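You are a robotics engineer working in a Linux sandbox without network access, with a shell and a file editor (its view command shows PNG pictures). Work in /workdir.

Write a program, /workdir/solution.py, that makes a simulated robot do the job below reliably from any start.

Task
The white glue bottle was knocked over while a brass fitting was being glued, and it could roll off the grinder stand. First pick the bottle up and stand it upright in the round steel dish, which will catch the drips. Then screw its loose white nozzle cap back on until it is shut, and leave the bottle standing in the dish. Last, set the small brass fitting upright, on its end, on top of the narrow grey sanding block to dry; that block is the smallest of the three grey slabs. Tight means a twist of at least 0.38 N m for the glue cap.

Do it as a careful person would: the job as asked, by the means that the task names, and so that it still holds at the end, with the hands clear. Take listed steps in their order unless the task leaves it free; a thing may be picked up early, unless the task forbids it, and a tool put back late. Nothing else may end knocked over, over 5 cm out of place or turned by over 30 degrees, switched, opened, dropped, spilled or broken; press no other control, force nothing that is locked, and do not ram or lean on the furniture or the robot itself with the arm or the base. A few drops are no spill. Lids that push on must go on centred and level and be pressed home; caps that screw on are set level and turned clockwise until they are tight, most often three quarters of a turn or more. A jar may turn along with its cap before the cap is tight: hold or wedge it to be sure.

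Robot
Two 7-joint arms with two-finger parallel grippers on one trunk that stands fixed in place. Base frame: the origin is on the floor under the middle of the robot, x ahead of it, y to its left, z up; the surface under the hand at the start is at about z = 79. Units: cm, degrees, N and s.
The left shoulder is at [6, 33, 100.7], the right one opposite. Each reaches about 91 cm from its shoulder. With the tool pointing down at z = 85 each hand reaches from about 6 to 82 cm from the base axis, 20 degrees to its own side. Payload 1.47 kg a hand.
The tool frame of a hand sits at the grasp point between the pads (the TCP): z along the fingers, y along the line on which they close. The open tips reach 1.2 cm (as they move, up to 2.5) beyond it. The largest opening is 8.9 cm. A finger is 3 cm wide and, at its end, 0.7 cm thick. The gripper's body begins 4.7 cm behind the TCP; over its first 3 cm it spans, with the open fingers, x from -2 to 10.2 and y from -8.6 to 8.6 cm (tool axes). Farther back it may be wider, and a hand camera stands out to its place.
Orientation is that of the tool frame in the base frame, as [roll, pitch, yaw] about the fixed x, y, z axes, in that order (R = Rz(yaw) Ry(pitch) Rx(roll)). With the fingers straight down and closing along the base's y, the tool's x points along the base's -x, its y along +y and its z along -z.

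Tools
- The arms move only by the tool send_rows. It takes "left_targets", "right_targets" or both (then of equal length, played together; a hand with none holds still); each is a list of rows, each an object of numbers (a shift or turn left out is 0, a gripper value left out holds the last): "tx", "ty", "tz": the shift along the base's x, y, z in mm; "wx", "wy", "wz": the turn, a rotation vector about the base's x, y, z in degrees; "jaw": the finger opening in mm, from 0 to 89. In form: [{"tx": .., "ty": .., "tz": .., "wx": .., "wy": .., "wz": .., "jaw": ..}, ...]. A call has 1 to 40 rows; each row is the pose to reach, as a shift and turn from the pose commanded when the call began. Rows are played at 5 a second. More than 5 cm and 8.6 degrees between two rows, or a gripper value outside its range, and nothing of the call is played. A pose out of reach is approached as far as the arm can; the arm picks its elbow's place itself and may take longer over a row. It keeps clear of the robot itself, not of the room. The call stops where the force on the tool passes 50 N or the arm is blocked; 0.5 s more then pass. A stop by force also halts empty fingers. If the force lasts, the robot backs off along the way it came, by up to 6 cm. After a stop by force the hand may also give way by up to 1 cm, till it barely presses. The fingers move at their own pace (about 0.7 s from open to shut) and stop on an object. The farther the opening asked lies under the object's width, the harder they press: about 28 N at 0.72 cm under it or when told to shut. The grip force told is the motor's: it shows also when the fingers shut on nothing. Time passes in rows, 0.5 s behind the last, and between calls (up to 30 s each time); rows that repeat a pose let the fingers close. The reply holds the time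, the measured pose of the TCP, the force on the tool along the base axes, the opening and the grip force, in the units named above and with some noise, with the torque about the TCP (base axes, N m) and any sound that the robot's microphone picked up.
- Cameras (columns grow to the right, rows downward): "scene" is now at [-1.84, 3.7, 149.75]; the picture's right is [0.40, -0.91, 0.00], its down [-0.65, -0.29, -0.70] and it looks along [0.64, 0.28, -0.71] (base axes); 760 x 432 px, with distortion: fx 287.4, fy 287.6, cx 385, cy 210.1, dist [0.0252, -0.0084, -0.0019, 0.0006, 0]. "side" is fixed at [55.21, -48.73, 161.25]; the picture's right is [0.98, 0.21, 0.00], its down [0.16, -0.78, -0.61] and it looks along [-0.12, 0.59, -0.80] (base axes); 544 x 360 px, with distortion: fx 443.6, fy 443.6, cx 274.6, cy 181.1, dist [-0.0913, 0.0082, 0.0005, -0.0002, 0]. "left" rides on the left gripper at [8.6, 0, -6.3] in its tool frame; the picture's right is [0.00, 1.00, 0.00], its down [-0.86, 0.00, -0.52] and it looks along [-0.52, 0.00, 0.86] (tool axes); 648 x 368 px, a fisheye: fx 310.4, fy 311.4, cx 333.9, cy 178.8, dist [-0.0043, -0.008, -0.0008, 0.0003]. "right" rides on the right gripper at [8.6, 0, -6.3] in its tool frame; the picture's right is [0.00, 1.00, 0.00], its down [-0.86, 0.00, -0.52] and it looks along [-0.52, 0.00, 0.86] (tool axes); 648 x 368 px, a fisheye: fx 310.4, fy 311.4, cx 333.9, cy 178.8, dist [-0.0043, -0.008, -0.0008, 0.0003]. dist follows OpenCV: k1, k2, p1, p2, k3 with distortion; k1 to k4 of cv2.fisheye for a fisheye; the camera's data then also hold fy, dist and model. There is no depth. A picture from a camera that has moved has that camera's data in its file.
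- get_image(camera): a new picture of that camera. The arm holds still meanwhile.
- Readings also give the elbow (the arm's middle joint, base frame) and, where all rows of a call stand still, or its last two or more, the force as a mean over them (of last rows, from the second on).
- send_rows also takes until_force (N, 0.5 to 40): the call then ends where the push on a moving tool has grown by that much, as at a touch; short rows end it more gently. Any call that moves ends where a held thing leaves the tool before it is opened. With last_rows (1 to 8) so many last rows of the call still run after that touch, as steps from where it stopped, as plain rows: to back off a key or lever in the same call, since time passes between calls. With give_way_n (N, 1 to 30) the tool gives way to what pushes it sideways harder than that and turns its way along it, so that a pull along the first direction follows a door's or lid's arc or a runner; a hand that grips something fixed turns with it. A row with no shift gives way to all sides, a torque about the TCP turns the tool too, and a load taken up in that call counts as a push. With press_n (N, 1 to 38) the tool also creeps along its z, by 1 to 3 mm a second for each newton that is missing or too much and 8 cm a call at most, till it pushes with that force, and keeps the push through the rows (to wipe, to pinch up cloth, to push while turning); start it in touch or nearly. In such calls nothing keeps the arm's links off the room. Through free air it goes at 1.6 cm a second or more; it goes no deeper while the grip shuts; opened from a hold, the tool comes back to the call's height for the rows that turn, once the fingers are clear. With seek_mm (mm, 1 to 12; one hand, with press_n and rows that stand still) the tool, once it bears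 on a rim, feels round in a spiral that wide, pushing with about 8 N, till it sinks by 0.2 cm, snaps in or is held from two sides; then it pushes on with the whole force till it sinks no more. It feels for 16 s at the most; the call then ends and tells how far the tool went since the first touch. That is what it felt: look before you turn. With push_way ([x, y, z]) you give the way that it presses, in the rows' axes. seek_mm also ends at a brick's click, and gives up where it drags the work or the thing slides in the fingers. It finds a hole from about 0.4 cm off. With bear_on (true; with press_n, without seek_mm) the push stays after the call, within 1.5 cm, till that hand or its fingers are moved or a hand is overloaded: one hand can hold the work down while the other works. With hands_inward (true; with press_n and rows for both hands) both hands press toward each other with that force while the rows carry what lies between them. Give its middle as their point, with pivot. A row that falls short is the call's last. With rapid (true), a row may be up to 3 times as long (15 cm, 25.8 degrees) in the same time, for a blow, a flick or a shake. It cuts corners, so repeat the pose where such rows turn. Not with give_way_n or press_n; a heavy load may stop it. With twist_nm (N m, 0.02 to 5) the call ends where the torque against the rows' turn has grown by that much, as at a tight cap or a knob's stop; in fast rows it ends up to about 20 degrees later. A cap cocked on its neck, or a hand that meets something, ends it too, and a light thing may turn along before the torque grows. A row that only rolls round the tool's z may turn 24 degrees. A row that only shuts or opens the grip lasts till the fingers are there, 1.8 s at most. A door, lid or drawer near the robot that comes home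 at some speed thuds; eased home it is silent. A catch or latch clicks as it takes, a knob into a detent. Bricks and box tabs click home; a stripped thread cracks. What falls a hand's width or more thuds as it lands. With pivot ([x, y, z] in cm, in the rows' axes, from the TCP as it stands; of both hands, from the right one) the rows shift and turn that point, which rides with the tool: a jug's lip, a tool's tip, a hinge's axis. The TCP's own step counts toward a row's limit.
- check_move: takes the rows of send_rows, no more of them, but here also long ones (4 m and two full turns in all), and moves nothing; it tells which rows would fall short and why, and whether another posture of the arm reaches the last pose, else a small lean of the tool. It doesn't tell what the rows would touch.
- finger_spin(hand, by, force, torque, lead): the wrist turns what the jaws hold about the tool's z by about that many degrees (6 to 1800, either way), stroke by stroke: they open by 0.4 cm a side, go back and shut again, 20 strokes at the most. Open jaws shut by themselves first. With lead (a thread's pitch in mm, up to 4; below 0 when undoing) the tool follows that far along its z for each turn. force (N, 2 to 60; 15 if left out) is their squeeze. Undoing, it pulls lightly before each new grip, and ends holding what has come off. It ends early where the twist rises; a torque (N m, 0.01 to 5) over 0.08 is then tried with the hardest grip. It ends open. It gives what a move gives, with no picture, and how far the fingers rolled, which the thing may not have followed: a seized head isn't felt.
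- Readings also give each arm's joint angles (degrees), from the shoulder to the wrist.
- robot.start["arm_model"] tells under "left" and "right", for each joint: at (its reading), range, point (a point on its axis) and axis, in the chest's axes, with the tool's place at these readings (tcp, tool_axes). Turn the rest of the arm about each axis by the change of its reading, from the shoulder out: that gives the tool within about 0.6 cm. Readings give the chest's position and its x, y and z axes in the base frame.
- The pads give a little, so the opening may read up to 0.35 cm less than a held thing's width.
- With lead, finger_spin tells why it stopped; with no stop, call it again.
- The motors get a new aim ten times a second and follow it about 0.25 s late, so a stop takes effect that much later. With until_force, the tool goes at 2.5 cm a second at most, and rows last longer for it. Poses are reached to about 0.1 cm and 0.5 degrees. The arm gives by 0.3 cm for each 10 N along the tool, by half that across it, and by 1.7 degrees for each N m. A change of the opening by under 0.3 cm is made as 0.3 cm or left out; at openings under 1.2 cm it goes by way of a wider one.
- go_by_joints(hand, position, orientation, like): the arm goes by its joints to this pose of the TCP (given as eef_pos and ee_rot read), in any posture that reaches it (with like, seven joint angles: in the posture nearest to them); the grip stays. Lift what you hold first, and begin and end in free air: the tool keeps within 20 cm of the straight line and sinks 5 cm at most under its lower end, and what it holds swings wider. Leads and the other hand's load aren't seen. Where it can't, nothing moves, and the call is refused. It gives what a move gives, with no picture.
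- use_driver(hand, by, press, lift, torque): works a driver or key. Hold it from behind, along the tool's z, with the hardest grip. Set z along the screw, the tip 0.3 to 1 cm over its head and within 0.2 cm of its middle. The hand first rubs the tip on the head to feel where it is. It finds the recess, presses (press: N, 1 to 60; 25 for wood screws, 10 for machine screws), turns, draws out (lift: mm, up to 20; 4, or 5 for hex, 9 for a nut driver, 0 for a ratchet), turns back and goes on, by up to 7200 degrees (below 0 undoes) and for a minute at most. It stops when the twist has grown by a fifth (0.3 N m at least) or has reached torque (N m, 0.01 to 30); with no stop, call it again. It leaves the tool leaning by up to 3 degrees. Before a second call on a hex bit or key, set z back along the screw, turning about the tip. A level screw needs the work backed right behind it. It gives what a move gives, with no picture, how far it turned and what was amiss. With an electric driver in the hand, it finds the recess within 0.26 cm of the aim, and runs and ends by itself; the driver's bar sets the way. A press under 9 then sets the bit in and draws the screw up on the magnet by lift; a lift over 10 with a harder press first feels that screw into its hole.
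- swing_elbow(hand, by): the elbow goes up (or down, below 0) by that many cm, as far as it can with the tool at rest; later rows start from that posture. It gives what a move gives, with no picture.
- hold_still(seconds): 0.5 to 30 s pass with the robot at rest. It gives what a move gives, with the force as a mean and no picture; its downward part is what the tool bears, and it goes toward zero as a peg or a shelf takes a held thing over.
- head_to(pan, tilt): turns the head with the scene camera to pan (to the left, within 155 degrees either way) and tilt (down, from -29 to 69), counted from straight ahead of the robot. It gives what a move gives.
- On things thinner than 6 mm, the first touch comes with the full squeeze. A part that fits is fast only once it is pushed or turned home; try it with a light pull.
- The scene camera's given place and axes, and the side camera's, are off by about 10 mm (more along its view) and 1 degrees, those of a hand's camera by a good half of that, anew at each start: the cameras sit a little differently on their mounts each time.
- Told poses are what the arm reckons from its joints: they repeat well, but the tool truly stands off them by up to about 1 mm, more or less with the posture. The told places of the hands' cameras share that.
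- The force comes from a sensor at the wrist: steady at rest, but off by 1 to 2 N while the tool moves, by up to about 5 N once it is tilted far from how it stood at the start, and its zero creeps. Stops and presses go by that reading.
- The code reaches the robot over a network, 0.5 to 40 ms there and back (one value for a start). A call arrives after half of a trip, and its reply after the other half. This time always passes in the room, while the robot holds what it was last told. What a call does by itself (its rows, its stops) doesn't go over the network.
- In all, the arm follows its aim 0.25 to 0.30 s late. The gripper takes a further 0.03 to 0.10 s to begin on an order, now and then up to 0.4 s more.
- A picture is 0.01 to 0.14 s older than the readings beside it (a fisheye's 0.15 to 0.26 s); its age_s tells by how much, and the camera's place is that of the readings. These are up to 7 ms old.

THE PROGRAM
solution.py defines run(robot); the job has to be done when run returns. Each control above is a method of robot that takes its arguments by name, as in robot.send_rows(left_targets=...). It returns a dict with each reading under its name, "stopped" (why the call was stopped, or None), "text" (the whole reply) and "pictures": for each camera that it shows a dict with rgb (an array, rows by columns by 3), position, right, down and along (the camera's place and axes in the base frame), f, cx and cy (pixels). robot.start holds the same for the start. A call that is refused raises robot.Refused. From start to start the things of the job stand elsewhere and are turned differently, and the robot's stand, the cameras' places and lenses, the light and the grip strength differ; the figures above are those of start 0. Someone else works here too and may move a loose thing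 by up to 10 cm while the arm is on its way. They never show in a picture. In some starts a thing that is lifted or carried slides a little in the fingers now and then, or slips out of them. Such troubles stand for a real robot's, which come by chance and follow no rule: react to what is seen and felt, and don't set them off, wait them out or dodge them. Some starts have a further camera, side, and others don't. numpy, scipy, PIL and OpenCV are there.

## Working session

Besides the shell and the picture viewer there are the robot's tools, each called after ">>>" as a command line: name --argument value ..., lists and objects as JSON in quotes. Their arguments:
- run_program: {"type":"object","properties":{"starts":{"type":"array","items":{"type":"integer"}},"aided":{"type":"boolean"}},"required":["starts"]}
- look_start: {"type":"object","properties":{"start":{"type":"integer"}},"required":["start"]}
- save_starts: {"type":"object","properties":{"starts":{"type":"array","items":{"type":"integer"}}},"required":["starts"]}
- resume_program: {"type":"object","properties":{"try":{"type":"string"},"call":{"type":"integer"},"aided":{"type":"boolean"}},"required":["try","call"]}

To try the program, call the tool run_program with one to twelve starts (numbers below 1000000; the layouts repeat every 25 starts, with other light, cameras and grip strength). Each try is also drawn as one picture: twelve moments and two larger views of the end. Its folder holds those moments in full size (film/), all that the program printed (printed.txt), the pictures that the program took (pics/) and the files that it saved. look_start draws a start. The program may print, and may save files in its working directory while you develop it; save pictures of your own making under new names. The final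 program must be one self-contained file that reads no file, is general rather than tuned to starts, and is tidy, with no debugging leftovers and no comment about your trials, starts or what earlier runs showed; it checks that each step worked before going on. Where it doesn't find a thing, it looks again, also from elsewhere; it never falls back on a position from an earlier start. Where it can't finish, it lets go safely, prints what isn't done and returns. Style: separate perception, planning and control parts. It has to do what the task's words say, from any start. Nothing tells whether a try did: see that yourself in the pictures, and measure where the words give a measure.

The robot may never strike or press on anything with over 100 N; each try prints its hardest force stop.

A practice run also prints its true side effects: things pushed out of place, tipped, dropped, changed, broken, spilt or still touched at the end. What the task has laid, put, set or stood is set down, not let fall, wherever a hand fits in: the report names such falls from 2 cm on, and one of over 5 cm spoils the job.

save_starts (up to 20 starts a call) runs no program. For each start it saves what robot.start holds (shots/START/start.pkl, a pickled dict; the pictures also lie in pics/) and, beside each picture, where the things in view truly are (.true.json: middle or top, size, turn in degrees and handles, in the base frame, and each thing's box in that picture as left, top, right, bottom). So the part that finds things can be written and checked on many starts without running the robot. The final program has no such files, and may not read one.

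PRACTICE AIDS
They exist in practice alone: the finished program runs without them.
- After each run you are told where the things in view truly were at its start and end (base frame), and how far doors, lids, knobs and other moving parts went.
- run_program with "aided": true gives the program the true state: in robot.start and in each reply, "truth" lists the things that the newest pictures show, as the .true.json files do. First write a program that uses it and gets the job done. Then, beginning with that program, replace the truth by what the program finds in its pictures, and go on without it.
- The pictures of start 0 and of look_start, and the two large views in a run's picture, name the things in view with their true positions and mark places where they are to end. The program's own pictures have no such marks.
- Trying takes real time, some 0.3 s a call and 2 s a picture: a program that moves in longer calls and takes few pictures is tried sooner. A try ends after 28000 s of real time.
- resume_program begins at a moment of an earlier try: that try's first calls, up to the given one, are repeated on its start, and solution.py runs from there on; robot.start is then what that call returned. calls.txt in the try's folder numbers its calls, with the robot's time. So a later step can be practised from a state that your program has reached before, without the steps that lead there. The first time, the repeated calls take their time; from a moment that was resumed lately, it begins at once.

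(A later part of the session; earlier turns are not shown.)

View /workdir/dev/o.png

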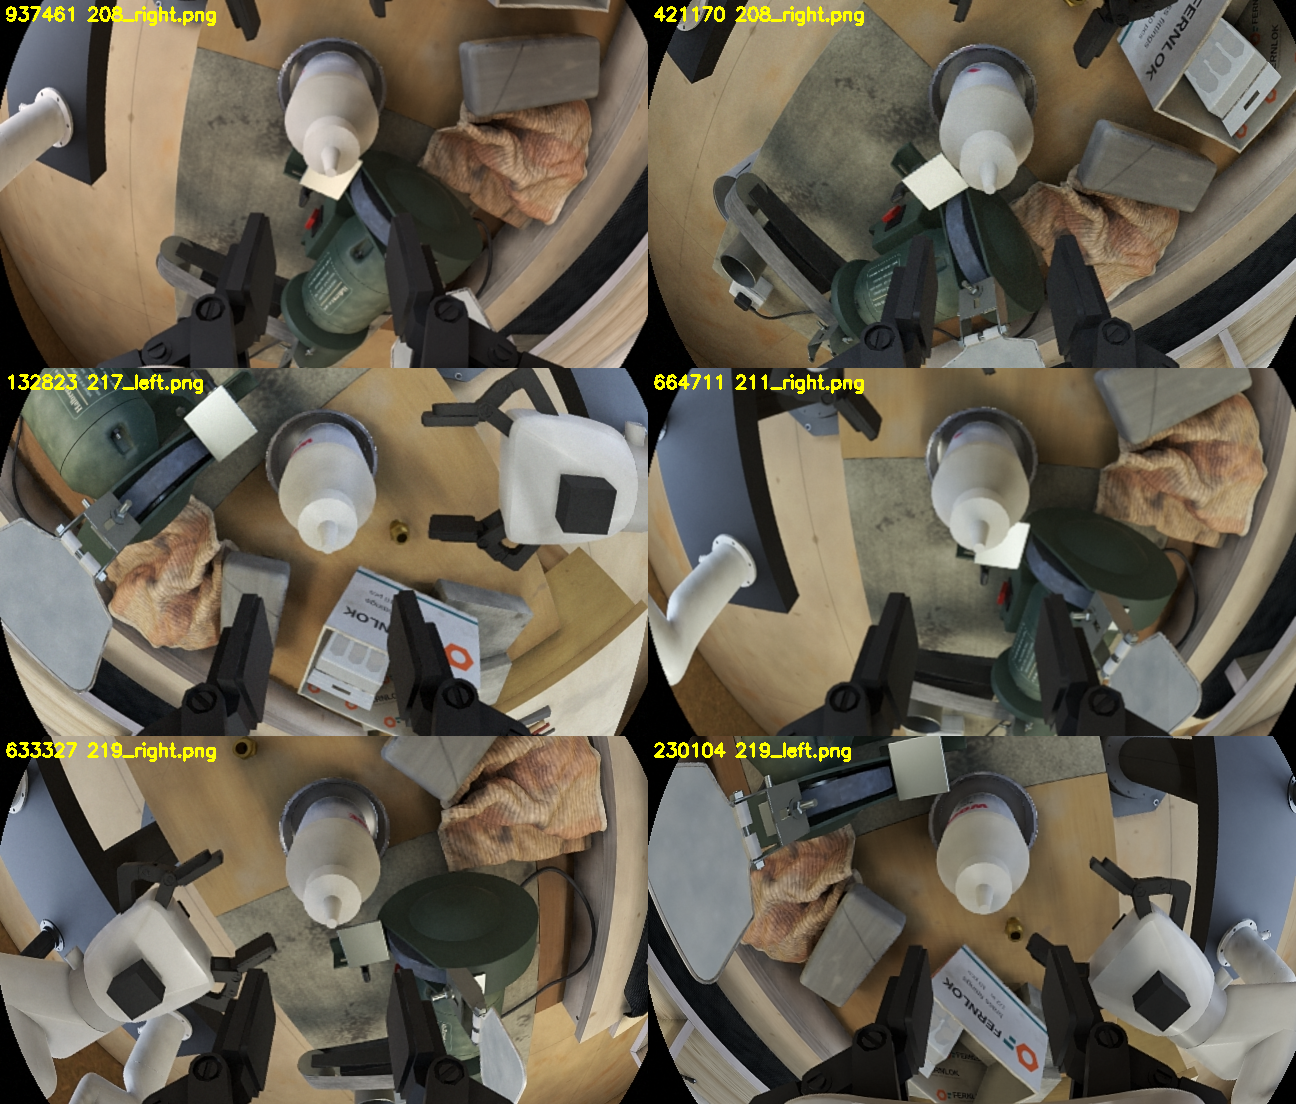

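```bash
cd /workdir && cat src/2c_scene.py src/1c_things.py; cat runs/053_start679821/printed.txt
```

```text
class Scene:
    """What is known of the bench: the poses of the things, and the relief of everything else."""

    FIELD_HEIGHT = 50

    def __init__(self, released):
        self.poses, self.released = {}, released
        self.table = np.zeros(BENCH.shape, bool)   # cells that are well within the table top
        self.set_relief(np.where(BENCH.xy[..., 0] < 56, TABLE_Z + 22, TABLE_Z + 34))   # until the bench is seen

    def set_relief(self, relief):
        self.relief = np.where(relief > TABLE_Z + 1.3, relief - 0.3, 0)
        solid = self.relief[..., None] >= TABLE_Z + np.arange(0, self.FIELD_HEIGHT, BENCH.step)
        self.field = np.full(solid.shape, self.FIELD_HEIGHT, np.float32)
        if solid.any():
            self.field[:] = ndimage.distance_transform_edt(~solid) * BENCH.step
            self.field -= ndimage.distance_transform_edt(solid) * BENCH.step

    def distance_to_things(self, points, ignore=()):
        distance = np.full(points.shape[:-1], float(self.FIELD_HEIGHT))
        for thing, pose in self.poses.items():
            if thing not in ignore:
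                distance = np.minimum(distance, thing.shape.distance(pose.inverse()(points)))
        return distance

    def distance(self, points, ignore=(), slack=0.0):
        """How far points lie from everything on the table but the things in `ignore` (below 0: inside).
        The relief counts as farther by `slack`."""
        cells = (points - [*BENCH.low, TABLE_Z]) / BENCH.step
        distance = ndimage.map_coordinates(self.field, np.moveaxis(cells, -1, 0), order=1, mode="nearest")
        return np.minimum(distance + slack, self.distance_to_things(points, ignore))

    def distance_to_supports(self, points):
        """How far points lie from the table and the block."""
        others = [thing for thing in self.poses if thing is not BLOCK]
        return np.minimum(points[..., 2] - TABLE_Z, self.distance_to_things(points, others))

    def hides(self, thing, points, eye, other_arm, distance=None):
        """Which points of the thing something else, or the other arm, hides from the eye."""
        sight = points + np.geomspace(0.03, 0.95, 36)[:, None, None] * (eye - points)
        return np.minimum((distance or self.distance)(sight, (thing,)), sphere_distance(sight, other_arm)).min(0) < 0

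    def hider(self, thing, distance=None):
        return lambda view, points: self.hides(thing, points, view.pose.p, view.other_arm, distance)

    def dish_floor(self):
        return self.poses[DISH](DISH_FLOOR * Z)

    def block_top(self):
        return self.poses[BLOCK](BLOCK.shape.height * Z)

    def neck(self):
        """The pose of a cap that sits on the bottle's neck."""
        return self.poses[BOTTLE] @ Pose(BOTTLE.shape.height * Z)

    def riders(self):
        """The dish and what goes along with it."""
        return (DISH, BOTTLE, CAP) if self.cap_is_on_neck() else (DISH, BOTTLE)

    def poses_after_slide(self, shift):
        return {**self.poses, **{thing: self.poses[thing].shifted(shift) for thing in self.riders()}}

    def dish_can_slide(self, shift):
        surface = np.vstack([self.poses[thing](thing.shape.surface) for thing in self.riders()])
        way = np.linspace(0, shift + DISH_PLAY * unit(shift), 12)
        gaps = self.distance(surface + way[:, None], self.riders()).min(1)
        return gaps.min() > min(0.6, gaps[0] - 0.1) and self.table[BENCH.cells(self.poses[DISH].p + 1.3 * shift)]

    def supports(self, thing, grid):
        """The heights at which the thing may rest, each with the cells where it may."""
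        free = self.relief[BENCH.cells(grid.xy)] < TABLE_Z + thing.shape.height + 4
        if thing in (CAP, FITTING) and BOTTLE in self.poses:
            free &= BOTTLE.shape.distance(self.poses[BOTTLE].inverse()(grid.points(TABLE_Z + 3.6))) > 0
        in_dish = thing is not DISH and DISH in self.poses and length(grid.xy - self.dish_floor()[:2]) < 5.0
        yield TABLE_Z, free & np.logical_not(in_dish)
        if np.any(in_dish):
            yield self.dish_floor()[2], free & in_dish
        elif thing is BOTTLE:
            yield TABLE_Z + DISH_FLOOR, free & (self.relief[BENCH.cells(grid.xy)] > TABLE_Z + 14)
        if thing is FITTING and BLOCK in self.poses:
            top = self.block_top()[2]
            yield top, BLOCK.shape.distance(self.poses[BLOCK].inverse()(grid.points(top))) < 0.1

    def sightings(self, thing, views, grid, hidden, relief=None):
        for support, allowed in self.supports(thing, grid):
            if allowed.any():
                yield from search_round(thing, views, grid, support, allowed, hidden, relief)
        if thing is CAP and BOTTLE in self.poses and self.poses[BOTTLE].tilt < 10:
            yield fit_outline(CAP.shape, self.neck(), views, (0.3, 0.3, 0.3, 0, 0, 0), hidden)
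        if thing is DISH and BOTTLE in self.poses and self.poses[BOTTLE].tilt < 10:
            yield fit_resting(DISH, Pose([*self.poses[BOTTLE].p[:2], TABLE_Z]), views, hidden)

    def note(self, thing, pose):
        self.poses[thing] = with_its_top(pose, self.released.get(thing, pose)) if thing is FITTING else pose

    def survey(self, views):
        """Find all things anew, and take the rest of the relief as fixed."""
        relief, earlier = measure_relief(views), self.poses
        self.poses = {CAP: earlier[CAP]} if self.cap_is_on_neck() else {}   # there it hides the bottle's neck
        level = ndimage.binary_opening(np.abs(relief - TABLE_Z) < 0.7)
        self.table = ndimage.binary_erosion(ndimage.binary_closing(level, iterations=10), iterations=7)
        for thing in (BLOCK, BOTTLE, DISH, CAP, FITTING):
            self.poses.pop(thing, None)
            self.relief, hidden = tidied(relief), self.hider(thing, self.distance_to_things)
            found = (search_block(views, relief, hidden) if thing is BLOCK else
                     self.sightings(thing, views, WORK_AREA, hidden, self.relief if thing is BOTTLE else None))
            found = [*found, *(refits(thing, earlier[thing], views, hidden) if thing in earlier else ())]
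            pose = best_of(found, least=thing.merit)
            if pose:
                self.note(thing, pose)
                relief = without(relief, pose(thing.shape.surface))
        self.set_relief(tidied(relief))

    def is_still_there(self, thing, view):
        pose = best_of(refits(thing, self.poses[thing], [view], self.hider(thing)), least=0.4)
        return pose is not None and thing.is_near(pose, self.poses[thing])

    def find_again(self, thing, view):
        """Update the thing's pose from a new view, also if it was moved. Tells whether it was seen."""
        last, hidden = self.poses[thing], self.hider(thing)
        pose = best_of(refits(thing, last, [view], hidden), least=0.55)
        if pose is None and thing is not BLOCK:
            around = Grid(thing.centre(last)[:2] - 20, thing.centre(last)[:2] + 20, 0.25)
            pose = best_of(self.sightings(thing, [view], around, hidden))
        if pose:
            self.note(thing, pose)
        return pose is not None

    def bottle_stands_in_dish(self):
        if BOTTLE not in self.poses or DISH not in self.poses:
            return False
        return self.poses[BOTTLE].tilt < 5 and length(self.poses[BOTTLE].p - self.dish_floor()) < 1.7

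    def cap_is_on_neck(self):
        return CAP in self.poses and BOTTLE in self.poses and length(self.poses[CAP].p - self.neck().p) < 1.0

    def fitting_stands_on_block(self):
        if FITTING not in self.poses or BLOCK not in self.poses:
            return False
        on_top = self.poses[BLOCK].inverse()(self.poses[FITTING].p) - BLOCK.shape.height * Z
        return self.poses[FITTING].tilt < 10 and (np.abs(on_top) < [8.0, 2.7, 1.2]).all()


@dataclass(frozen=True)
class Thing:
    name: str
    shape: object
    rests: tuple        # for each way it can lie: its tilt, and the height at which it is best seen
    colour: tuple       # weights of log RGB that make it stand out; None if only its edges do
    contrast: float     # by how much it then stands out at least
    width: float = 0.0  # between the fingers
    merit: float = 0.5  # a sighting counts from this merit on; lower where little else looks like the thing

    def resting(self, tilt, yaw, spot):
        """Its pose with its middle over `spot` and its lowest point at the height of that spot."""
        R = rotation(yaw * Z) @ rotation(tilt * Y)
        return Pose(spot - (R @ self.shape.middle) * [1, 1, 0] - (self.shape.surface @ R[2]).min() * Z, R)

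    def centre(self, pose):
        return pose(self.shape.middle)

    def is_near(self, a, b):
        shift, turn = length(self.centre(a) - self.centre(b)), angle_between(a.axis, b.axis)
        return shift < 0.8 and turn < 1 + 50 / self.shape.height

    def lowest(self, pose):
        return pose(self.shape.surface)[:, 2].min()


WHITE, BRASS, GREY = (0, 0, 1), (-1, 2, -1), (-1, 0, 1)
DISH_FLOOR = 1.4
DISH_PLAY = 1.2   # how far the bottle can stand from the middle of the dish
BOTTLE = Thing("glue bottle", RoundShape([(3.55, 0), (3.62, 13.1), (1.55, 15.95), (1.55, 16.6)]),
               rests=((90, 3.6), (0, 9.0)), colour=WHITE, contrast=0.4, width=7.15)
CAP = Thing("glue cap", RoundShape([(1.8, 0), (1.8, 1.6), (0.55, 1.65), (0.3, 4.2)]),
            rests=((0, 1.5), (90, 1.8), (120, 1.7)), colour=WHITE, contrast=0.35, width=3.6)
FITTING = Thing("brass fitting", RoundShape([(1.05, 0), (1.05, 1.2), (1.3, 1.2), (1.3, 2.0), (1.05, 2.0),
                                             (1.05, 3.2), (0.65, 3.2), (0.65, 0.1)]),
                rests=((0, 1.6), (90, 1.25)), colour=BRASS, contrast=0.2, width=2.5, merit=0.35)
DISH = Thing("steel dish", RoundShape([(4.2, 0), (6.0, 4.2), (5.7, 4.2), (4.95, DISH_FLOOR)]),
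             rests=((0, 4.1),), colour=None, contrast=0.1, merit=0.4)
BLOCK = Thing("sanding block", SlabShape((19.7, 8.0, 4.0)), rests=((0, 3.9),), colour=GREY, contrast=0.2)


done: stand the glue bottle in the dish
cap tightened to 0.51 N m
done: screw the cap on
setback: the brass fitting is not in the left hand
done: stand the brass fitting on the block
v9 built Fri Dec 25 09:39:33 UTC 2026: dish slide works in sim (run 047)
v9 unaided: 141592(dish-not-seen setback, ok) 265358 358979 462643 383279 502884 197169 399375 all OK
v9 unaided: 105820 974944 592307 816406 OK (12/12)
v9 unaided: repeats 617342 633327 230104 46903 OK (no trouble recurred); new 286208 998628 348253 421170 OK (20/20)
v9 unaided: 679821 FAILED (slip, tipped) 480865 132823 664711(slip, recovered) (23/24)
```

```bash
cd /workdir && cat src/2b_find.py src/4_control.py
```

```text
@dataclass
class Sighting:
    """A fitted pose, and how well the pictures bear it out (about 0.3 by chance, 1 at best)."""
    pose: Pose
    merit: float


def scan_edges(shape, pose, views, frame, reach, hidden):
    """Edge strength across the projected outline, every half pixel up to `reach` pixels to each side;
    by how many pixels each outline point moves for a shift or turn about the axes of `frame`;
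    and the number of outline points, seen or not."""
    offsets = np.arange(-reach - 0.5, reach + 0.75, 0.5)[:, None]
    strengths, gains, total = [np.zeros((0, len(offsets) - 2))], [np.zeros((0, 6))], 0
    for view in views:
        eye = pose.inverse()(view.pose.p)
        points, directions = shape.outline(eye, max(0.04 * shape.radius, length(eye - shape.middle) / 70))
        points, directions = pose(points), directions @ pose.R.T
        seen = view.sees(points) & ~hidden(view, points)
        if not seen.any():
            continue
        total += len(points)
        points, directions = points[seen], directions[seen]
        pixels = view.project(points)
        slopes = np.stack([100 * (view.project(points + 0.01 * axis) - pixels) for axis in (X, Y, Z)], -1)
        along = unit(np.einsum("nij,nj->ni", slopes, directions))
        across = along[:, ::-1] * [1, -1]
        lines = sum(sample(view.smooth, (pixels + step * along)[:, None] + offsets * across[:, None])
                    for step in (-1.5, 0, 1.5)) / 3
        strengths.append(length(lines[:, 2:] - lines[:, :-2]) / (lines.mean((1, 2))[:, None] + 30))
        pull = np.einsum("ni,nij->nj", across, slopes)
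        gains.append(np.c_[pull @ frame, np.radians(np.cross(points - pose(shape.middle), pull)) @ frame])
    return np.vstack(strengths), np.vstack(gains), total


def fit_outline(shape, guess, views, doubt, hidden, frame=np.eye(3)):
    """Fit the shape's outline to the edges in the views.
    `doubt` says how far the guess may be off: three shifts and three turns, in the axes of `frame`."""
    doubt = np.array(doubt, float)

    def moved(change):
        shift, turn = frame @ (change * doubt)[:3], frame @ (change * doubt)[3:]
        return guess.turned(turn, guess(shape.middle)).shifted(shift)

    change, trials = np.zeros(6), np.random.default_rng(0).normal(size=(700, 6))
    trials[0] = 0
    for spread, blur, reach in ((1.0, 4.0, 40), (0.35, 2.0, 16), (0.12, 1.0, 8)):
        strength, gain, _ = scan_edges(shape, moved(change), views, frame, reach, hidden)
        if len(gain) < 12:
            return Sighting(guess, 0.0)
        evidence = ndimage.gaussian_filter1d(strength / (strength + 0.08), 2 * blur, axis=1)
        index = np.rint(2 * (reach + (spread * trials * doubt) @ gain.T)).astype(int).clip(0, 4 * reach)
        change = change + spread * trials[evidence[np.arange(len(gain)), index].sum(1).argmax()]

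    for window in (2.5, 1.5, 1.0, 1.0):
        strength, gain, total = scan_edges(shape, moved(change), views, frame, 6, hidden)
        if len(gain) < 12:
            return Sighting(guess, 0.0)
        left, level, right = strength[:, :-2], strength[:, 1:-1], strength[:, 2:]
        offsets = np.arange(-5.5, 5.75, 0.5) + 0.25 * (right - left) / (2 * level - left - right).clip(1e-6)
        weights = ((level >= left) & (level > right)) * level / (level + 0.08) / (1 + (offsets / window) ** 2) ** 2
        best = (np.arange(len(gain)), weights.argmax(1))
        weight, miss, gain = weights[best], offsets[best].clip(-6, 6), gain * doubt
        change = change + np.linalg.solve(gain.T * weight @ gain + np.eye(6), gain.T @ (weight * miss) - change)
    hits = (np.abs(miss) < 1.2) & (level[best] > 0.03) & (level[best] >= 0.7 * strength[:, 7:-7].max(1))
    return Sighting(moved(change), hits.sum() / max(len(hits), 0.3 * total))


def bore_shows(pose, views):
    """Whether the fitting's dark bore is seen where its upper end should be."""
    ring = np.array([heading(yaw) for yaw in range(0, 360, 30)])
    points = pose(FITTING.shape.height * Z + np.array([0.25 * ring, 0.85 * ring]))
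    tones = [np.median(sample(view.smooth, view.project(points))[..., 0], 1)
             for view in views if view.sees(points[0, 0])]
    return bool(tones) and np.median([bore / (rim + 1) for bore, rim in tones]) < 0.6


def fit_silhouette(guess, views, hidden):
    """Shift and turn the lying fitting until it covers the brass in the views.
    Its edges alone, with their threads and glints, don't tell which way it points."""
    centre, sights, brass = FITTING.centre(guess), [], []
    square = Grid((-3, -3), (3, 3), 0.15).points(0).reshape(-1, 3)
    for view in views:
        patch = centre + square @ rotation(swing(Z, unit(centre - view.pose.p))).T
        patch = patch[view.sees(patch) & ~hidden(view, patch)]
        if len(patch):
            cue = sample(colour_cue(FITTING, view), view.project(patch)[None])[0]
            brass.append(np.interp(cue - np.median(cue), (0.4 * FITTING.contrast, 1.1 * FITTING.contrast), (0, 1)))
            sights.append(patch + np.linspace(-1.8, 1.8, 10)[:, None, None] * unit(patch - view.pose.p))
    if not sights:
        return guess
    sights, brass = np.hstack(sights), np.hstack(brass)

    def moved(change):
        return guess.turned(((45 * change[2] + 90) % 180 - 90) * Z, centre).shifted(np.r_[change[:2], 0])

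    def misfit(change):
        gaps = FITTING.shape.distance(moved(change).inverse()(sights)).min(0)
        return np.interp(gaps, (-0.15, 0.15), (1, 0)) - brass

    def slopes(change):
        return np.transpose([5 * (misfit(change + step) - misfit(change - step)) for step in 0.1 * np.eye(3)])

    fits = [least_squares(misfit, [0, 0, turn], slopes, method="lm", max_nfev=8) for turn in range(4)]
    return moved(min(fits, key=lambda fit: fit.cost).x)


def fit_resting(thing, guess, views, hidden, doubt=0.5):
    """Fit a thing that lies or stands on a level support, in the views that show most of it from nearest by."""
    def worth(view):
        return view.sees(guess(thing.shape.surface)).mean() / length(view.pose.p - thing.centre(guess))

    views = sorted(filter(worth, views), key=worth, reverse=True)[:20 if thing is BLOCK else 6]
    if thing is FITTING and guess.tilt > 45:
        guess, doubt = fit_silhouette(guess, views[:3], hidden), 0.05
    height_doubt = 0.6 if thing is BLOCK else 0.06
    yaw_doubt = 50 / thing.shape.radius if guess.tilt > 45 or thing is BLOCK else 0
    return fit_outline(thing.shape, guess, views, doubt * np.array([1, 1, height_doubt, 0, 0, yaw_doubt]), hidden)


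def refits(thing, pose, views, hidden):
    """Sightings of a thing at its last pose, and near it."""
    return [fit_resting(thing, pose, views, hidden, doubt) for doubt in (0.12, 0.5)]


def with_its_top(fitting, released):
    """The fitting's ends look alike. If it lies, its top is taken to be the end that points as it did
    when it was `released` from the fingers or, if it has toppled since, away from there."""
    centre = FITTING.centre(fitting)
    expected = released.axis + released.axis[2] * unit((centre - FITTING.centre(released)) * (X + Y))
    return fitting.turned(180 * Z, centre) if fitting.axis @ expected < 0 else fitting


def colour_cue(thing, view):
    """How much more each pixel looks like the thing than most of the picture does."""
    tones = np.log(view.smooth + 8)
    if thing.colour:
        cue = tones @ np.array(thing.colour, np.float32)
    else:
        cue = cv2.morphologyEx(tones[..., 2], cv2.MORPH_GRADIENT, np.ones((3, 3))).clip(0, 0.8)
    return cue - np.median(cue[view.clear > 0])


def brass_share(pose, view):
    """How much of the fitting's body, at this pose, falls on brass in the picture."""
    points = pose(0.3 * FITTING.shape.middle + 0.7 * FITTING.shape.surface)
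    return np.mean(sample(colour_cue(FITTING, view), view.project(points)[None]) > FITTING.contrast)


def fit_held(thing, tool, pose, views, hidden):
    """Sightings of a thing that was at `pose` in the fingers and may since have turned or slid, most likely down."""
    turn, down = min(14, 60 / thing.shape.height), -tool.R[2] * (X + Z)
    slides = [x * X + z * Z for x, z in itertools.product((0, -0.7, 0.7), repeat=2)]
    slides += [drop * down for drop in (1.4, 2.0, 2.6) if thing is not CAP]   # a cap would have fallen out by then
    for slide, tip in itertools.product(slides, (0, -turn, turn)):
        guess = tool @ pose.turned(tip * Y, 1.5 * Z).shifted(slide)
        sighting = fit_outline(thing.shape, guess, views, (0.3, 0.08, 0.3, 1, turn / 3, 1), hidden, tool.R)
        if thing is FITTING:
            sighting.merit *= np.interp(brass_share(sighting.pose, views[0]), (0.5, 0.8), (0, 1.2))
        fitted = tool.inverse() @ sighting.pose
        shift = tool.R @ (thing.centre(fitted) - thing.centre(pose))
        change = length(shift) + angle_between(fitted.axis, pose.axis) / turn
        yield Sighting(fitted, sighting.merit - 0.04 * change - 0.1 * length([*shift[:2], max(shift[2], 0)]))


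def top_view(thing, views, grid, z):
    """How strongly each cell at height `z` looks like the thing, in nearly all views that see it."""
    points = grid.points(z)
    layers = [np.where(view.sees(points), sample(colour_cue(thing, view), view.project(points)), np.inf)
              for view in views]
    count = np.isfinite(layers).sum(0)
    lowest = np.take_along_axis(np.sort(layers, 0), (count // 4)[None], 0)[0]
    return np.where(count > 0, lowest, 0).astype(np.float32)


def contrast_map(picture, step, section):
    """How far the cells under `section` stand out from those round it, on its weaker sides."""
    gap = ndimage.distance_transform_edt(~ndimage.binary_fill_holes(section)) * step
    rows, columns = np.indices(section.shape) - len(section) // 2
    sector = np.floor(np.arctan2(rows, columns) / (2 * np.pi) * 6) % 6
    contrasts = []
    for k in range(6):
        inside, around = (mask & (sector == k) for mask in (section, (gap > 0.5) & (gap < 1.5)))
        contrasts.append(cv2.filter2D(picture, -1, inside / max(inside.sum(), 1) - around / around.sum()))
    return np.sort(contrasts, 0)[:4].mean(0)


def propose(thing, rest, picture, grid, allowed):
    """The cells and yaws at which a top view looks most like the thing at this rest, with their contrasts."""
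    tilt, level = rest
    half = grid.step * np.ceil((max(thing.shape.radius, thing.shape.height / 2) * 1.15 + 1.5) / grid.step)
    patch = Grid((-half, -half), (half, half), grid.step).points(level)
    yaws = np.arange(0, 360, 10 if half > 6 else 30) if tilt or thing is BLOCK else [0]
    sections = [thing.shape.distance(thing.resting(tilt, yaw, np.zeros(3)).inverse()(patch)) < 0.05 for yaw in yaws]
    contrast = np.array([contrast_map(picture, grid.step, section) for section in sections])
    best = np.where(allowed, contrast.max(0), 0)
    peaks = np.argwhere((best == ndimage.maximum_filter(best, int(half / grid.step))) & (best > 0.5 * thing.contrast))
    peaks = sorted(map(tuple, peaks), key=lambda cell: -best[cell])[:4]
    return [(cell, yaws[contrast[(..., *cell)].argmax()], best[cell]) for cell in peaks]


def search_round(thing, views, grid, support, allowed, hidden, relief=None):
    """Sightings of a round thing, in any of its rests, on a support at the given height.
    A relief that still holds the thing helps to make it stand out."""
    for tilt, level in thing.rests:
        picture = top_view(thing, views, grid, support + level)
        if relief is not None:
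            picture += np.float32(thing.contrast) * (relief[BENCH.cells(grid.xy)] > support + level)
        for cell, yaw, contrast in propose(thing, (tilt, level), picture, grid, allowed):
            for turn in (0, 180) if tilt and thing is not FITTING else (0,):
                guess = thing.resting(tilt, yaw + turn, np.r_[grid.xy[cell], support])
                sighting = fit_resting(thing, guess, views, hidden)
                if thing is FITTING and not tilt:
                    sighting.merit *= 1.3 if bore_shows(sighting.pose, views) else 0.5
                yield Sighting(sighting.pose, sighting.merit * min(1, contrast / thing.contrast))


def search_block(views, relief, hidden):
    """Sightings of the block, as a grey plateau of its size in the relief."""
    height = ndimage.median_filter(np.nan_to_num(relief, nan=TABLE_Z), 3)
    raised = (height > TABLE_Z + BLOCK.shape.height - 1) & (height < TABLE_Z + 3 * BLOCK.shape.height)
    picture = top_view(BLOCK, views, BENCH, height) - np.float32(0.3) * ~raised
    underside = ndimage.median_filter(height, 9) - BLOCK.shape.height - 0.4
    for cell, yaw, _ in propose(BLOCK, BLOCK.rests[0], picture, BENCH, raised):
        yield fit_resting(BLOCK, BLOCK.resting(0, yaw, np.r_[BENCH.xy[cell], underside[cell]]), views, hidden)


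def best_of(sightings, least=0.5):
    """The pose of the best sighting, or None if even that is doubtful."""
    best = max(sightings, key=lambda sighting: sighting.merit, default=None)
    return best.pose if best and best.merit >= least else None


# ======================================================================================
# Control: the robot's calls and readings
# ======================================================================================

class Rig:
    """The robot with its latest readings, and what its hands hold."""

    ROWS_PER_CALL = 26
    SQUEEZE = 1.15

    def __init__(self, robot):
        self.robot, self.readings = robot, dict(robot.start)
        self.grips = dict.fromkeys(SIDE)
        self.released = {}   # the pose in which each thing last left the fingers

    def call(self, control, **arguments):
        """Use a control; gives the reason why it stopped early, or None."""
        try:
            reply = getattr(self.robot, control)(**arguments)
        except self.robot.Refused as refusal:
            raise Setback(f"the robot refused {control}: {refusal}") from refusal
        self.readings.update(reply)
        return reply.get("stopped")

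    def tool(self, hand):
        axes = Rotation.from_euler("xyz", self.readings[f"{hand}_ee_rot"], degrees=True).as_matrix()
        return Pose(self.readings[f"{hand}_eef_pos"], axes)

    def opening(self, hand):
        return self.readings[f"{hand}_width"]

    def stance(self, hand):
        joints = np.array(self.readings[f"{hand}_joint angles"])
        return Stance(hand, self.tool(hand), self.opening(hand), self.grips[hand], joints)

    def picture(self, hand):
        self.call("hold_still", seconds=0.5)
        self.check_grips()
        self.call("get_image", camera=hand)
        return self.readings["pictures"][hand]

    def lift_force(self, hand):
        """The upward force on the tool at rest."""
        self.call("hold_still", seconds=0.6)
        return self.readings.get(f"{hand}_mean force", self.readings[f"{hand}_ft_force"])[2]

    def twist(self, hand):
        """The torque on the tool about the vertical."""
        return self.readings[f"{hand}_moment"][2]

    def end_grip(self, hand):
        grip, self.grips[hand] = self.grips[hand], None
        if grip:
            self.released[grip.thing] = self.tool(hand) @ grip.pose

    def check_grips(self):
        for hand, grip in self.grips.items():
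            if grip and not 0.3 - self.SQUEEZE < self.opening(hand) - grip.thing.width < 1.4:
                self.end_grip(hand)
                raise Setback(f"the {grip.thing.name} is not in the {hand} hand")

    def rows(self, hand, tools):
        start = self.tool(hand)
        steps = [np.r_[10 * (tool.p - start.p), rotation_vector(tool.R @ start.R.T)] for tool in tools]
        return {f"{hand}_targets": [dict(zip(("tx", "ty", "tz", "wx", "wy", "wz"), step.tolist())) for step in steps]}

    def follow(self, hand, tools, **options):
        """Send the hand through the tool poses; gives the reason why it stopped early, or None."""
        for first in range(0, len(tools), self.ROWS_PER_CALL):
            if first and not self.is_at(hand, tools[first - 1]):
                return "it fell short"
            stopped = self.call("send_rows", **self.rows(hand, tools[first:first + self.ROWS_PER_CALL]), **options)
            self.check_grips()
            if stopped:
                return stopped
        return None

    def is_at(self, hand, goal):
        tool = self.tool(hand)
        return length(tool.p - goal.p) < 1.0 and turn_between(tool, goal) < 2.0

    def move(self, hand, tools, **options):
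        """Like `follow`, for a move that has to get to its end."""
        stopped = self.follow(hand, tools, **options)
        if stopped or not self.is_at(hand, tools[-1]):
            raise Setback(f"the {hand} hand did not get through its move: {stopped or 'it fell short'}")

    def slide_to(self, hand, goal, step=2.5, **options):
        self.move(hand, straight(self.tool(hand), goal, step), **options)

    def lower_to_touch(self, hand, depth, force):
        """Go down slowly; tells whether something was met within `depth`."""
        tool = self.tool(hand)
        return bool(self.follow(hand, straight(tool, tool.shifted(-depth * Z), step=0.12), until_force=force))

    def turn(self, hand, about, angle, step, **options):
        """Turn clockwise about the vertical through a point; gives the reason for an early stop, or None."""
        tool, count = self.tool(hand), int(np.ceil(abs(angle) / step))
        return self.follow(hand, [tool.turned(-angle * (k + 1) / count * Z, about) for k in range(count)], **options)

    def take_posture(self, stance):
        """Go to a stance nearby by the joints; tells whether the robot agreed to."""
        angles = Rotation.from_matrix(stance.tool.R).as_euler("xyz", degrees=True)
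        try:
            stopped = self.call("go_by_joints", hand=stance.hand, position=stance.tool.p.tolist(),
                                orientation=angles.tolist(), like=stance.joints.tolist())
        except Setback:
            return False
        self.check_grips()
        if stopped:
            raise Setback(f"the {stance.hand} hand did not get through its move: {stopped}")
        return True

    def set_opening(self, hand, opening):
        self.end_grip(hand)
        if abs(self.opening(hand) - opening) > 0.2:
            self.call("send_rows", **{f"{hand}_targets": [{"jaw": 10 * opening}]})

    def grip(self, hand, thing, pose):
        self.set_opening(hand, thing.width - self.SQUEEZE)
        self.grips[hand] = Grip.on(thing, pose, self.tool(hand))
        self.check_grips()
```

```bash
cd /workdir && cat dev/common.py; cat build.sh; sed -n 1,216p src/1a_models.py | grep -n "def gripper_spheres" -A32; ls /tmp/*.py | tail -30; ls runs/053_start679821/pics | tr '\n' ' ' | sed 's/[0-9a-z_]*\.json //g'
```

```text
import sys,glob,pickle,time,os,json
sys.path.insert(0,'/workdir/dev')
from m import mont
exec(''.join(open(f).read() for f in sorted(glob.glob('/workdir/src/*.py'))))
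np.set_printoptions(precision=2,suppress=True,linewidth=200)
def rpy(a): return Rotation.from_euler('xyz',a,degrees=True).as_matrix()
def survey(run,cal=True):
    S=pickle.load(open(f'/workdir/runs/{run}/survey.pkl','rb')); V=[]; T={}
    for h,pic,st in S:
        V.append(View(h,pic,Pose(st[h+'_eef_pos'],rpy(st[h+'_ee_rot'])),st[h+'_width'],np.zeros(6),np.array([[0,0,0,1.]])))
        T.update({t['name']:t for t in st['truth']})
    f=f'/workdir/runs/{run}/cal.pkl'
    if not os.path.exists(f):
        t=time.time(); M={h:calibrate([v for v in V if v.hand==h]) for h in SIDE}; t1=time.time()
        H=measure_relief(V); print(run,M,t1-t,time.time()-t1); pickle.dump((M,H),open(f,'wb'))
    M,H=pickle.load(open(f,'rb'))
    for v in V: v.remount(M[v.hand])
    return V,H,T
def hm(H,k=3):
    im=cv2.applyColorMap(np.clip((np.nan_to_num(H)-78)*7,0,255).astype(np.uint8),cv2.COLORMAP_TURBO); im[np.isnan(H)]=0
    return cv2.resize(im[::-1,::-1],None,fx=k,fy=k,interpolation=0)
RUNS=['011_start19','011_start8','011_start2','011_start21']
N={BOTTLE:'wood glue bottle',CAP:'glue cap',FITTING:'brass fitting',DISH:'steel parts dish',BLOCK:'grey sanding block'}
def overlay(s,P,v,size=300,zoom=1.25):
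    c=P(s.middle); u=v.project(c); half=int(310*zoom*max(s.radius,s.height/2)/length(v.pose.p-c))+4; k=size/(2*half)
    M=np.array([[k,0,size/2-k*u[0]],[0,k,size/2-k*u[1]]]); src=v.rgb[...,::-1].copy(); src[...,0][v.clear==0]=150
    im=cv2.warpAffine(src,M,(size,size),flags=cv2.INTER_CUBIC)
    p,d=s.outline(P.inverse()(v.pose.p),0.1*s.radius+0.1)
    for q in v.project(P(p)): cv2.circle(im,tuple(np.rint(M@[*q,1]).astype(int).tolist()),1,(0,0,255),-1)
    return im
def desc(st):
    sw=swing(-Z,st.tool.axis); c=np.r_[0,0,0,sw[:2],bearing((rotation(-sw)@st.tool.R@TOOL_DOWN)[:,0])]; return f"{st.hand[0]} p{st.tool.p.round(1)} yaw{c[5]:.0f} lean{np.hypot(c[3],c[4])*-np.sign(st.tool.R[2,0]):.0f} q{st.joints.round().astype(int)}"
def planner(r):
    st=pickle.load(open(f'runs/{r}/survey.pkl','rb'))[0][2]; arms={h:Arm(st,h) for h in SIDE}
    P,H=pickle.load(open(f'runs/{r}/scene.pkl','rb')); S=Scene({}); S.set_relief(H+0.3); S.poses={t:Pose(*P[t.name]) for t in N}
    return Planner(arms,S),S
def load_view(f,mounts=None):
    h,pic,st,mount,oa,poses=pickle.load(open(f,'rb'))
    if mounts is not None: mount=mounts[h]
    v=View(h,pic,Pose(st[h+'_eef_pos'],rpy(st[h+'_ee_rot'])),st[h+'_width'],np.zeros(6) if mount is None else mount,oa)
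    v.st=st; v.poses={t:Pose(*poses[t.name]) for t in N if t.name in poses}; v.truth={t['name']:t for t in st.get('truth') or []}
    return v
def run_survey(run,c):
    """views of the survey that ended at call c, cached relief"""
    d=f'/workdir/runs/{run}/'; M,P,H=pickle.load(open(d+f'scene{c:03d}.pkl','rb'))
    prev=max([0]+[int(f[-7:-4]) for f in glob.glob(d+'scene???.pkl') if int(f[-7:-4])<c])
    fs=[f for f in sorted(glob.glob(d+'v???.pkl')) if prev<int(f[-7:-4])<=c]
    V=[load_view(f,M) for f in fs]; V=[v for v in V if v.st[v.hand+'_width']<1]
    f=d+f'relief{c:03d}.pkl'
    if not os.path.exists(f): pickle.dump(measure_relief(V),open(f,'wb'))
    T={}
    for v in V: T.update(v.truth)
    return V,pickle.load(open(f,'rb')),T
class _Robot:
    class Refused(Exception): pass
def job_at(run,c):
    st=pickle.load(open(f'/workdir/runs/{run}/state{c:03d}.pkl','rb')); r=_Robot(); r.start=st['readings']; j=Job(r); j.mounts=st['mounts']; j.scene.table=st.get('table',j.scene.table)
    j.scene.set_relief(st['relief']+0.3); j.scene.poses={t:Pose(*st['poses'][t.name]) for t in N if t.name in st['poses']}
    return j
def worst(pl,A,ignore=()):
    d=pl.scene.distance(A[...,:3],ignore)-A[...,3]; i=np.unravel_index(d.argmin(),d.shape); return f"{d.min():.1f} index{[int(k) for k in i]} at{A[i]}"
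def draw(pl,stances,k=7):
    """top view of relief, things and arms"""
    S=pl.scene; im=cv2.resize(hm(S.relief+0.3,1),None,fx=k/2,fy=k/2,interpolation=0); im=np.pad(im,((0,25*k),(0,0),(0,0)))
    px=lambda p:(int((BENCH.xy[-1,-1][1]-p[1])*k),int((BENCH.xy[-1,-1][0]-p[0])*k))
    for t,p in S.poses.items():
        for q in p(t.shape.surface): cv2.circle(im,px(q),1,(255,255,255),-1)
    for st in stances:
        for s in sorted(pl.spheres(st).tolist(),key=lambda s:s[2]):
            c=cv2.applyColorMap(np.uint8([[np.clip((s[2]-s[3]-78)*7,0,255)]]),cv2.COLORMAP_TURBO)[0,0].tolist(); cv2.circle(im,px(s),int(s[3]*k),c,1)
    return im[15*k:,10*k:-10*k]
def png_view(f,opening,mount=np.zeros(6)):
    j=json.load(open(f[:-4]+'.json')); j['rgb']=cv2.imread(f)[...,::-1]
    cam=Pose(j['position'],Rotation.from_matrix(np.array([j[k] for k in('right','down','along')]).T).as_matrix())
    c=Pose([8.6,0,-6.3],Rotation.from_matrix(np.array([[0,1,0],[-.86,0,-.52],[-.52,0,.86]]).T).as_matrix())
    return View(f[:-4].split('_')[-1],j,cam@c.inverse(),opening,mount,np.array([[0,0,0,1.]]))
def png_scene(run,first,earlier=None):
    """planner for the survey made of 20 pictures from index `first` of a clean run (cached)"""
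    fs=[f for f in sorted(glob.glob(f'/workdir/runs/{run}/pics/*.png')) if '/000' not in f]; c=f'/workdir/dev/cache_{run}_{first}.pkl'
    if not os.path.exists(c):
        V=[png_view(f,0) for f in fs[:20]]; M={h:calibrate([v for v in V if v.hand==h]) for h in SIDE}
        V=[png_view(f,0,M[f[:-4].split('_')[-1]]) for f in fs[first:first+20]]; S=Scene({}); S.poses=dict(earlier or {}); S.survey(V)
        pickle.dump((M,S.relief,S.table,{t.name:(p.p,p.R) for t,p in S.poses.items()}),open(c,'wb'))
    M,H,T,P=pickle.load(open(c,'rb')); S=Scene({}); S.set_relief(H+0.3); S.table=T; S.poses={t:Pose(*P[t.name]) for t in N if t.name in P}
    st=pickle.load(open('/workdir/shots/2/start.pkl','rb'))
    return Planner({h:Arm(st,h) for h in SIDE},S)
#!/bin/sh
# build.sh [dev ATTEMPTS [RUN CALL]]: concatenates src/*.py (plus dev hooks) into solution.py
cd /workdir; cat src/*.py > solution.py
if [ "$1" = dev ]; then cat dev/tail.py >> solution.py; echo "ATTEMPTS=${2:-2}; RESUME='$3 $4'.split(); DROP='$DROP'.split()" >> solution.py; fi
python3 -m py_compile solution.py
148:def gripper_spheres(opening):
149-    """The gripper with its camera as spheres in the tool frame."""
150-    tip = finger_reach(opening)
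151-    parts = [capsule([0, 0, -10], [0, 0, -16], 4.2), capsule([5, 0, -12], [7.5, 0, -10], 2.2)]
152-    for side in (-1, 1):
153-        pad = side * (opening / 2 + 0.5)
154-        parts += [capsule([x, pad, tip - 0.55], [x, pad + side * 0.2, tip - 4.5], 0.6) for x in (-1, 1)]
155-        parts += [capsule([0, pad + side * 1.0, tip - 5.5], [0, pad + side * 2.0, tip - 7.5], 1.7),
156-                  capsule([0, pad + side * 1.5, tip - 8.0], [0, side * 4.0, -10.5], 2.0),
157-                  [[0, side * 2.0, -9.5, 3.8], [-4.5, side * 1.3, -10.5, 2.9], [9.0, side * 0.8, -7.2, 2.7]]]
158-    return np.vstack(parts)
159-
160-
161-class Arm:
162-    """Kinematics of one arm, from the model that the robot gives."""
163-
164-    def __init__(self, start, hand):
165-        model = start["arm_model"][hand]
166-        chest = Pose(start["chest position"], np.array(start["chest axes"]).T)
167-        self.zero = np.array(model["at"])
168-        self.limits = np.array(model["range"]).T + [[3], [-3]]
169-        self.points = chest(model["point"])
170-        self.axes = unit(np.array(model["axis"]) @ chest.R.T)
171-        self.tool = chest @ Pose(model["tcp"], np.array(model["tool_axes"]).T)
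172-
173-    def forward(self, joints):
174-        """The tool's pose, with a point on each joint's axis and those axes."""
175-        R, shift, points, axes = np.eye(3), np.zeros(3), [], []
176-        for point, axis, change in zip(self.points, self.axes, joints - self.zero):
177-            points.append(R @ point + shift)
178-            axes.append(R @ axis)
179-            R = R @ rotation(axis * change)
180-            shift = points[-1] - R @ point
/tmp/n2.py
/tmp/n3.py
/tmp/n4.py
/tmp/n5.py
/tmp/n6.py
/tmp/n7.py
/tmp/n8.py
/tmp/n9.py
/tmp/s1.py
/tmp/s2.py
/tmp/s3.py
/tmp/s4.py
/tmp/s5.py
/tmp/survey_tail.py
/tmp/t.py
/tmp/t2.py
/tmp/t3.py
/tmp/t4.py
/tmp/t5.py
/tmp/t6.py
/tmp/t7.py
/tmp/t8.py
/tmp/t9.py
/tmp/ta.py
/tmp/tc.py
/tmp/tc2.py
/tmp/td.py
/tmp/tp.py
/tmp/v.py
/tmp/z.py
000_left.png 000_right.png 000_scene.png 000_side.png 012_left.png 015_left.png 019_left.png 022_left.png 025_left.png 029_left.png 032_left.png 035_left.png 039_left.png 044_left.png 054_right.png 057_right.png 060_right.png 064_right.png 067_right.png 071_right.png 074_right.png 077_right.png 081_right.png 086_right.png 094_right.png 099_right.png 114_left.png 117_right.png 134_right.png 136_right.png 148_left.png 152_left.png 168_right.png 172_right.png 177_left.png 215_left.png 217_left.png 230_left.png 235_left.png 249_left.png 252_left.png 255_left.png 258_left.png 261_left.png 264_left.png 268_left.png 271_left.png 274_left.png 278_left.png 287_right.png 290_right.png 293_right.png 296_right.png 299_right.png 302_right.png 305_right.png 308_right.png 312_right.png 316_right.png 328_left.png 332_left.png 336_left.png 353_right.png 357_right.png 360_right.png 376_left.png 380_left.png 384_left.png 399_right.png 403_right.png 406_right.png 420_left.png 424_left.png 432_left.png 442_left.png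 446_left.png 450_left.png 461_left.png 468_left.png 
```

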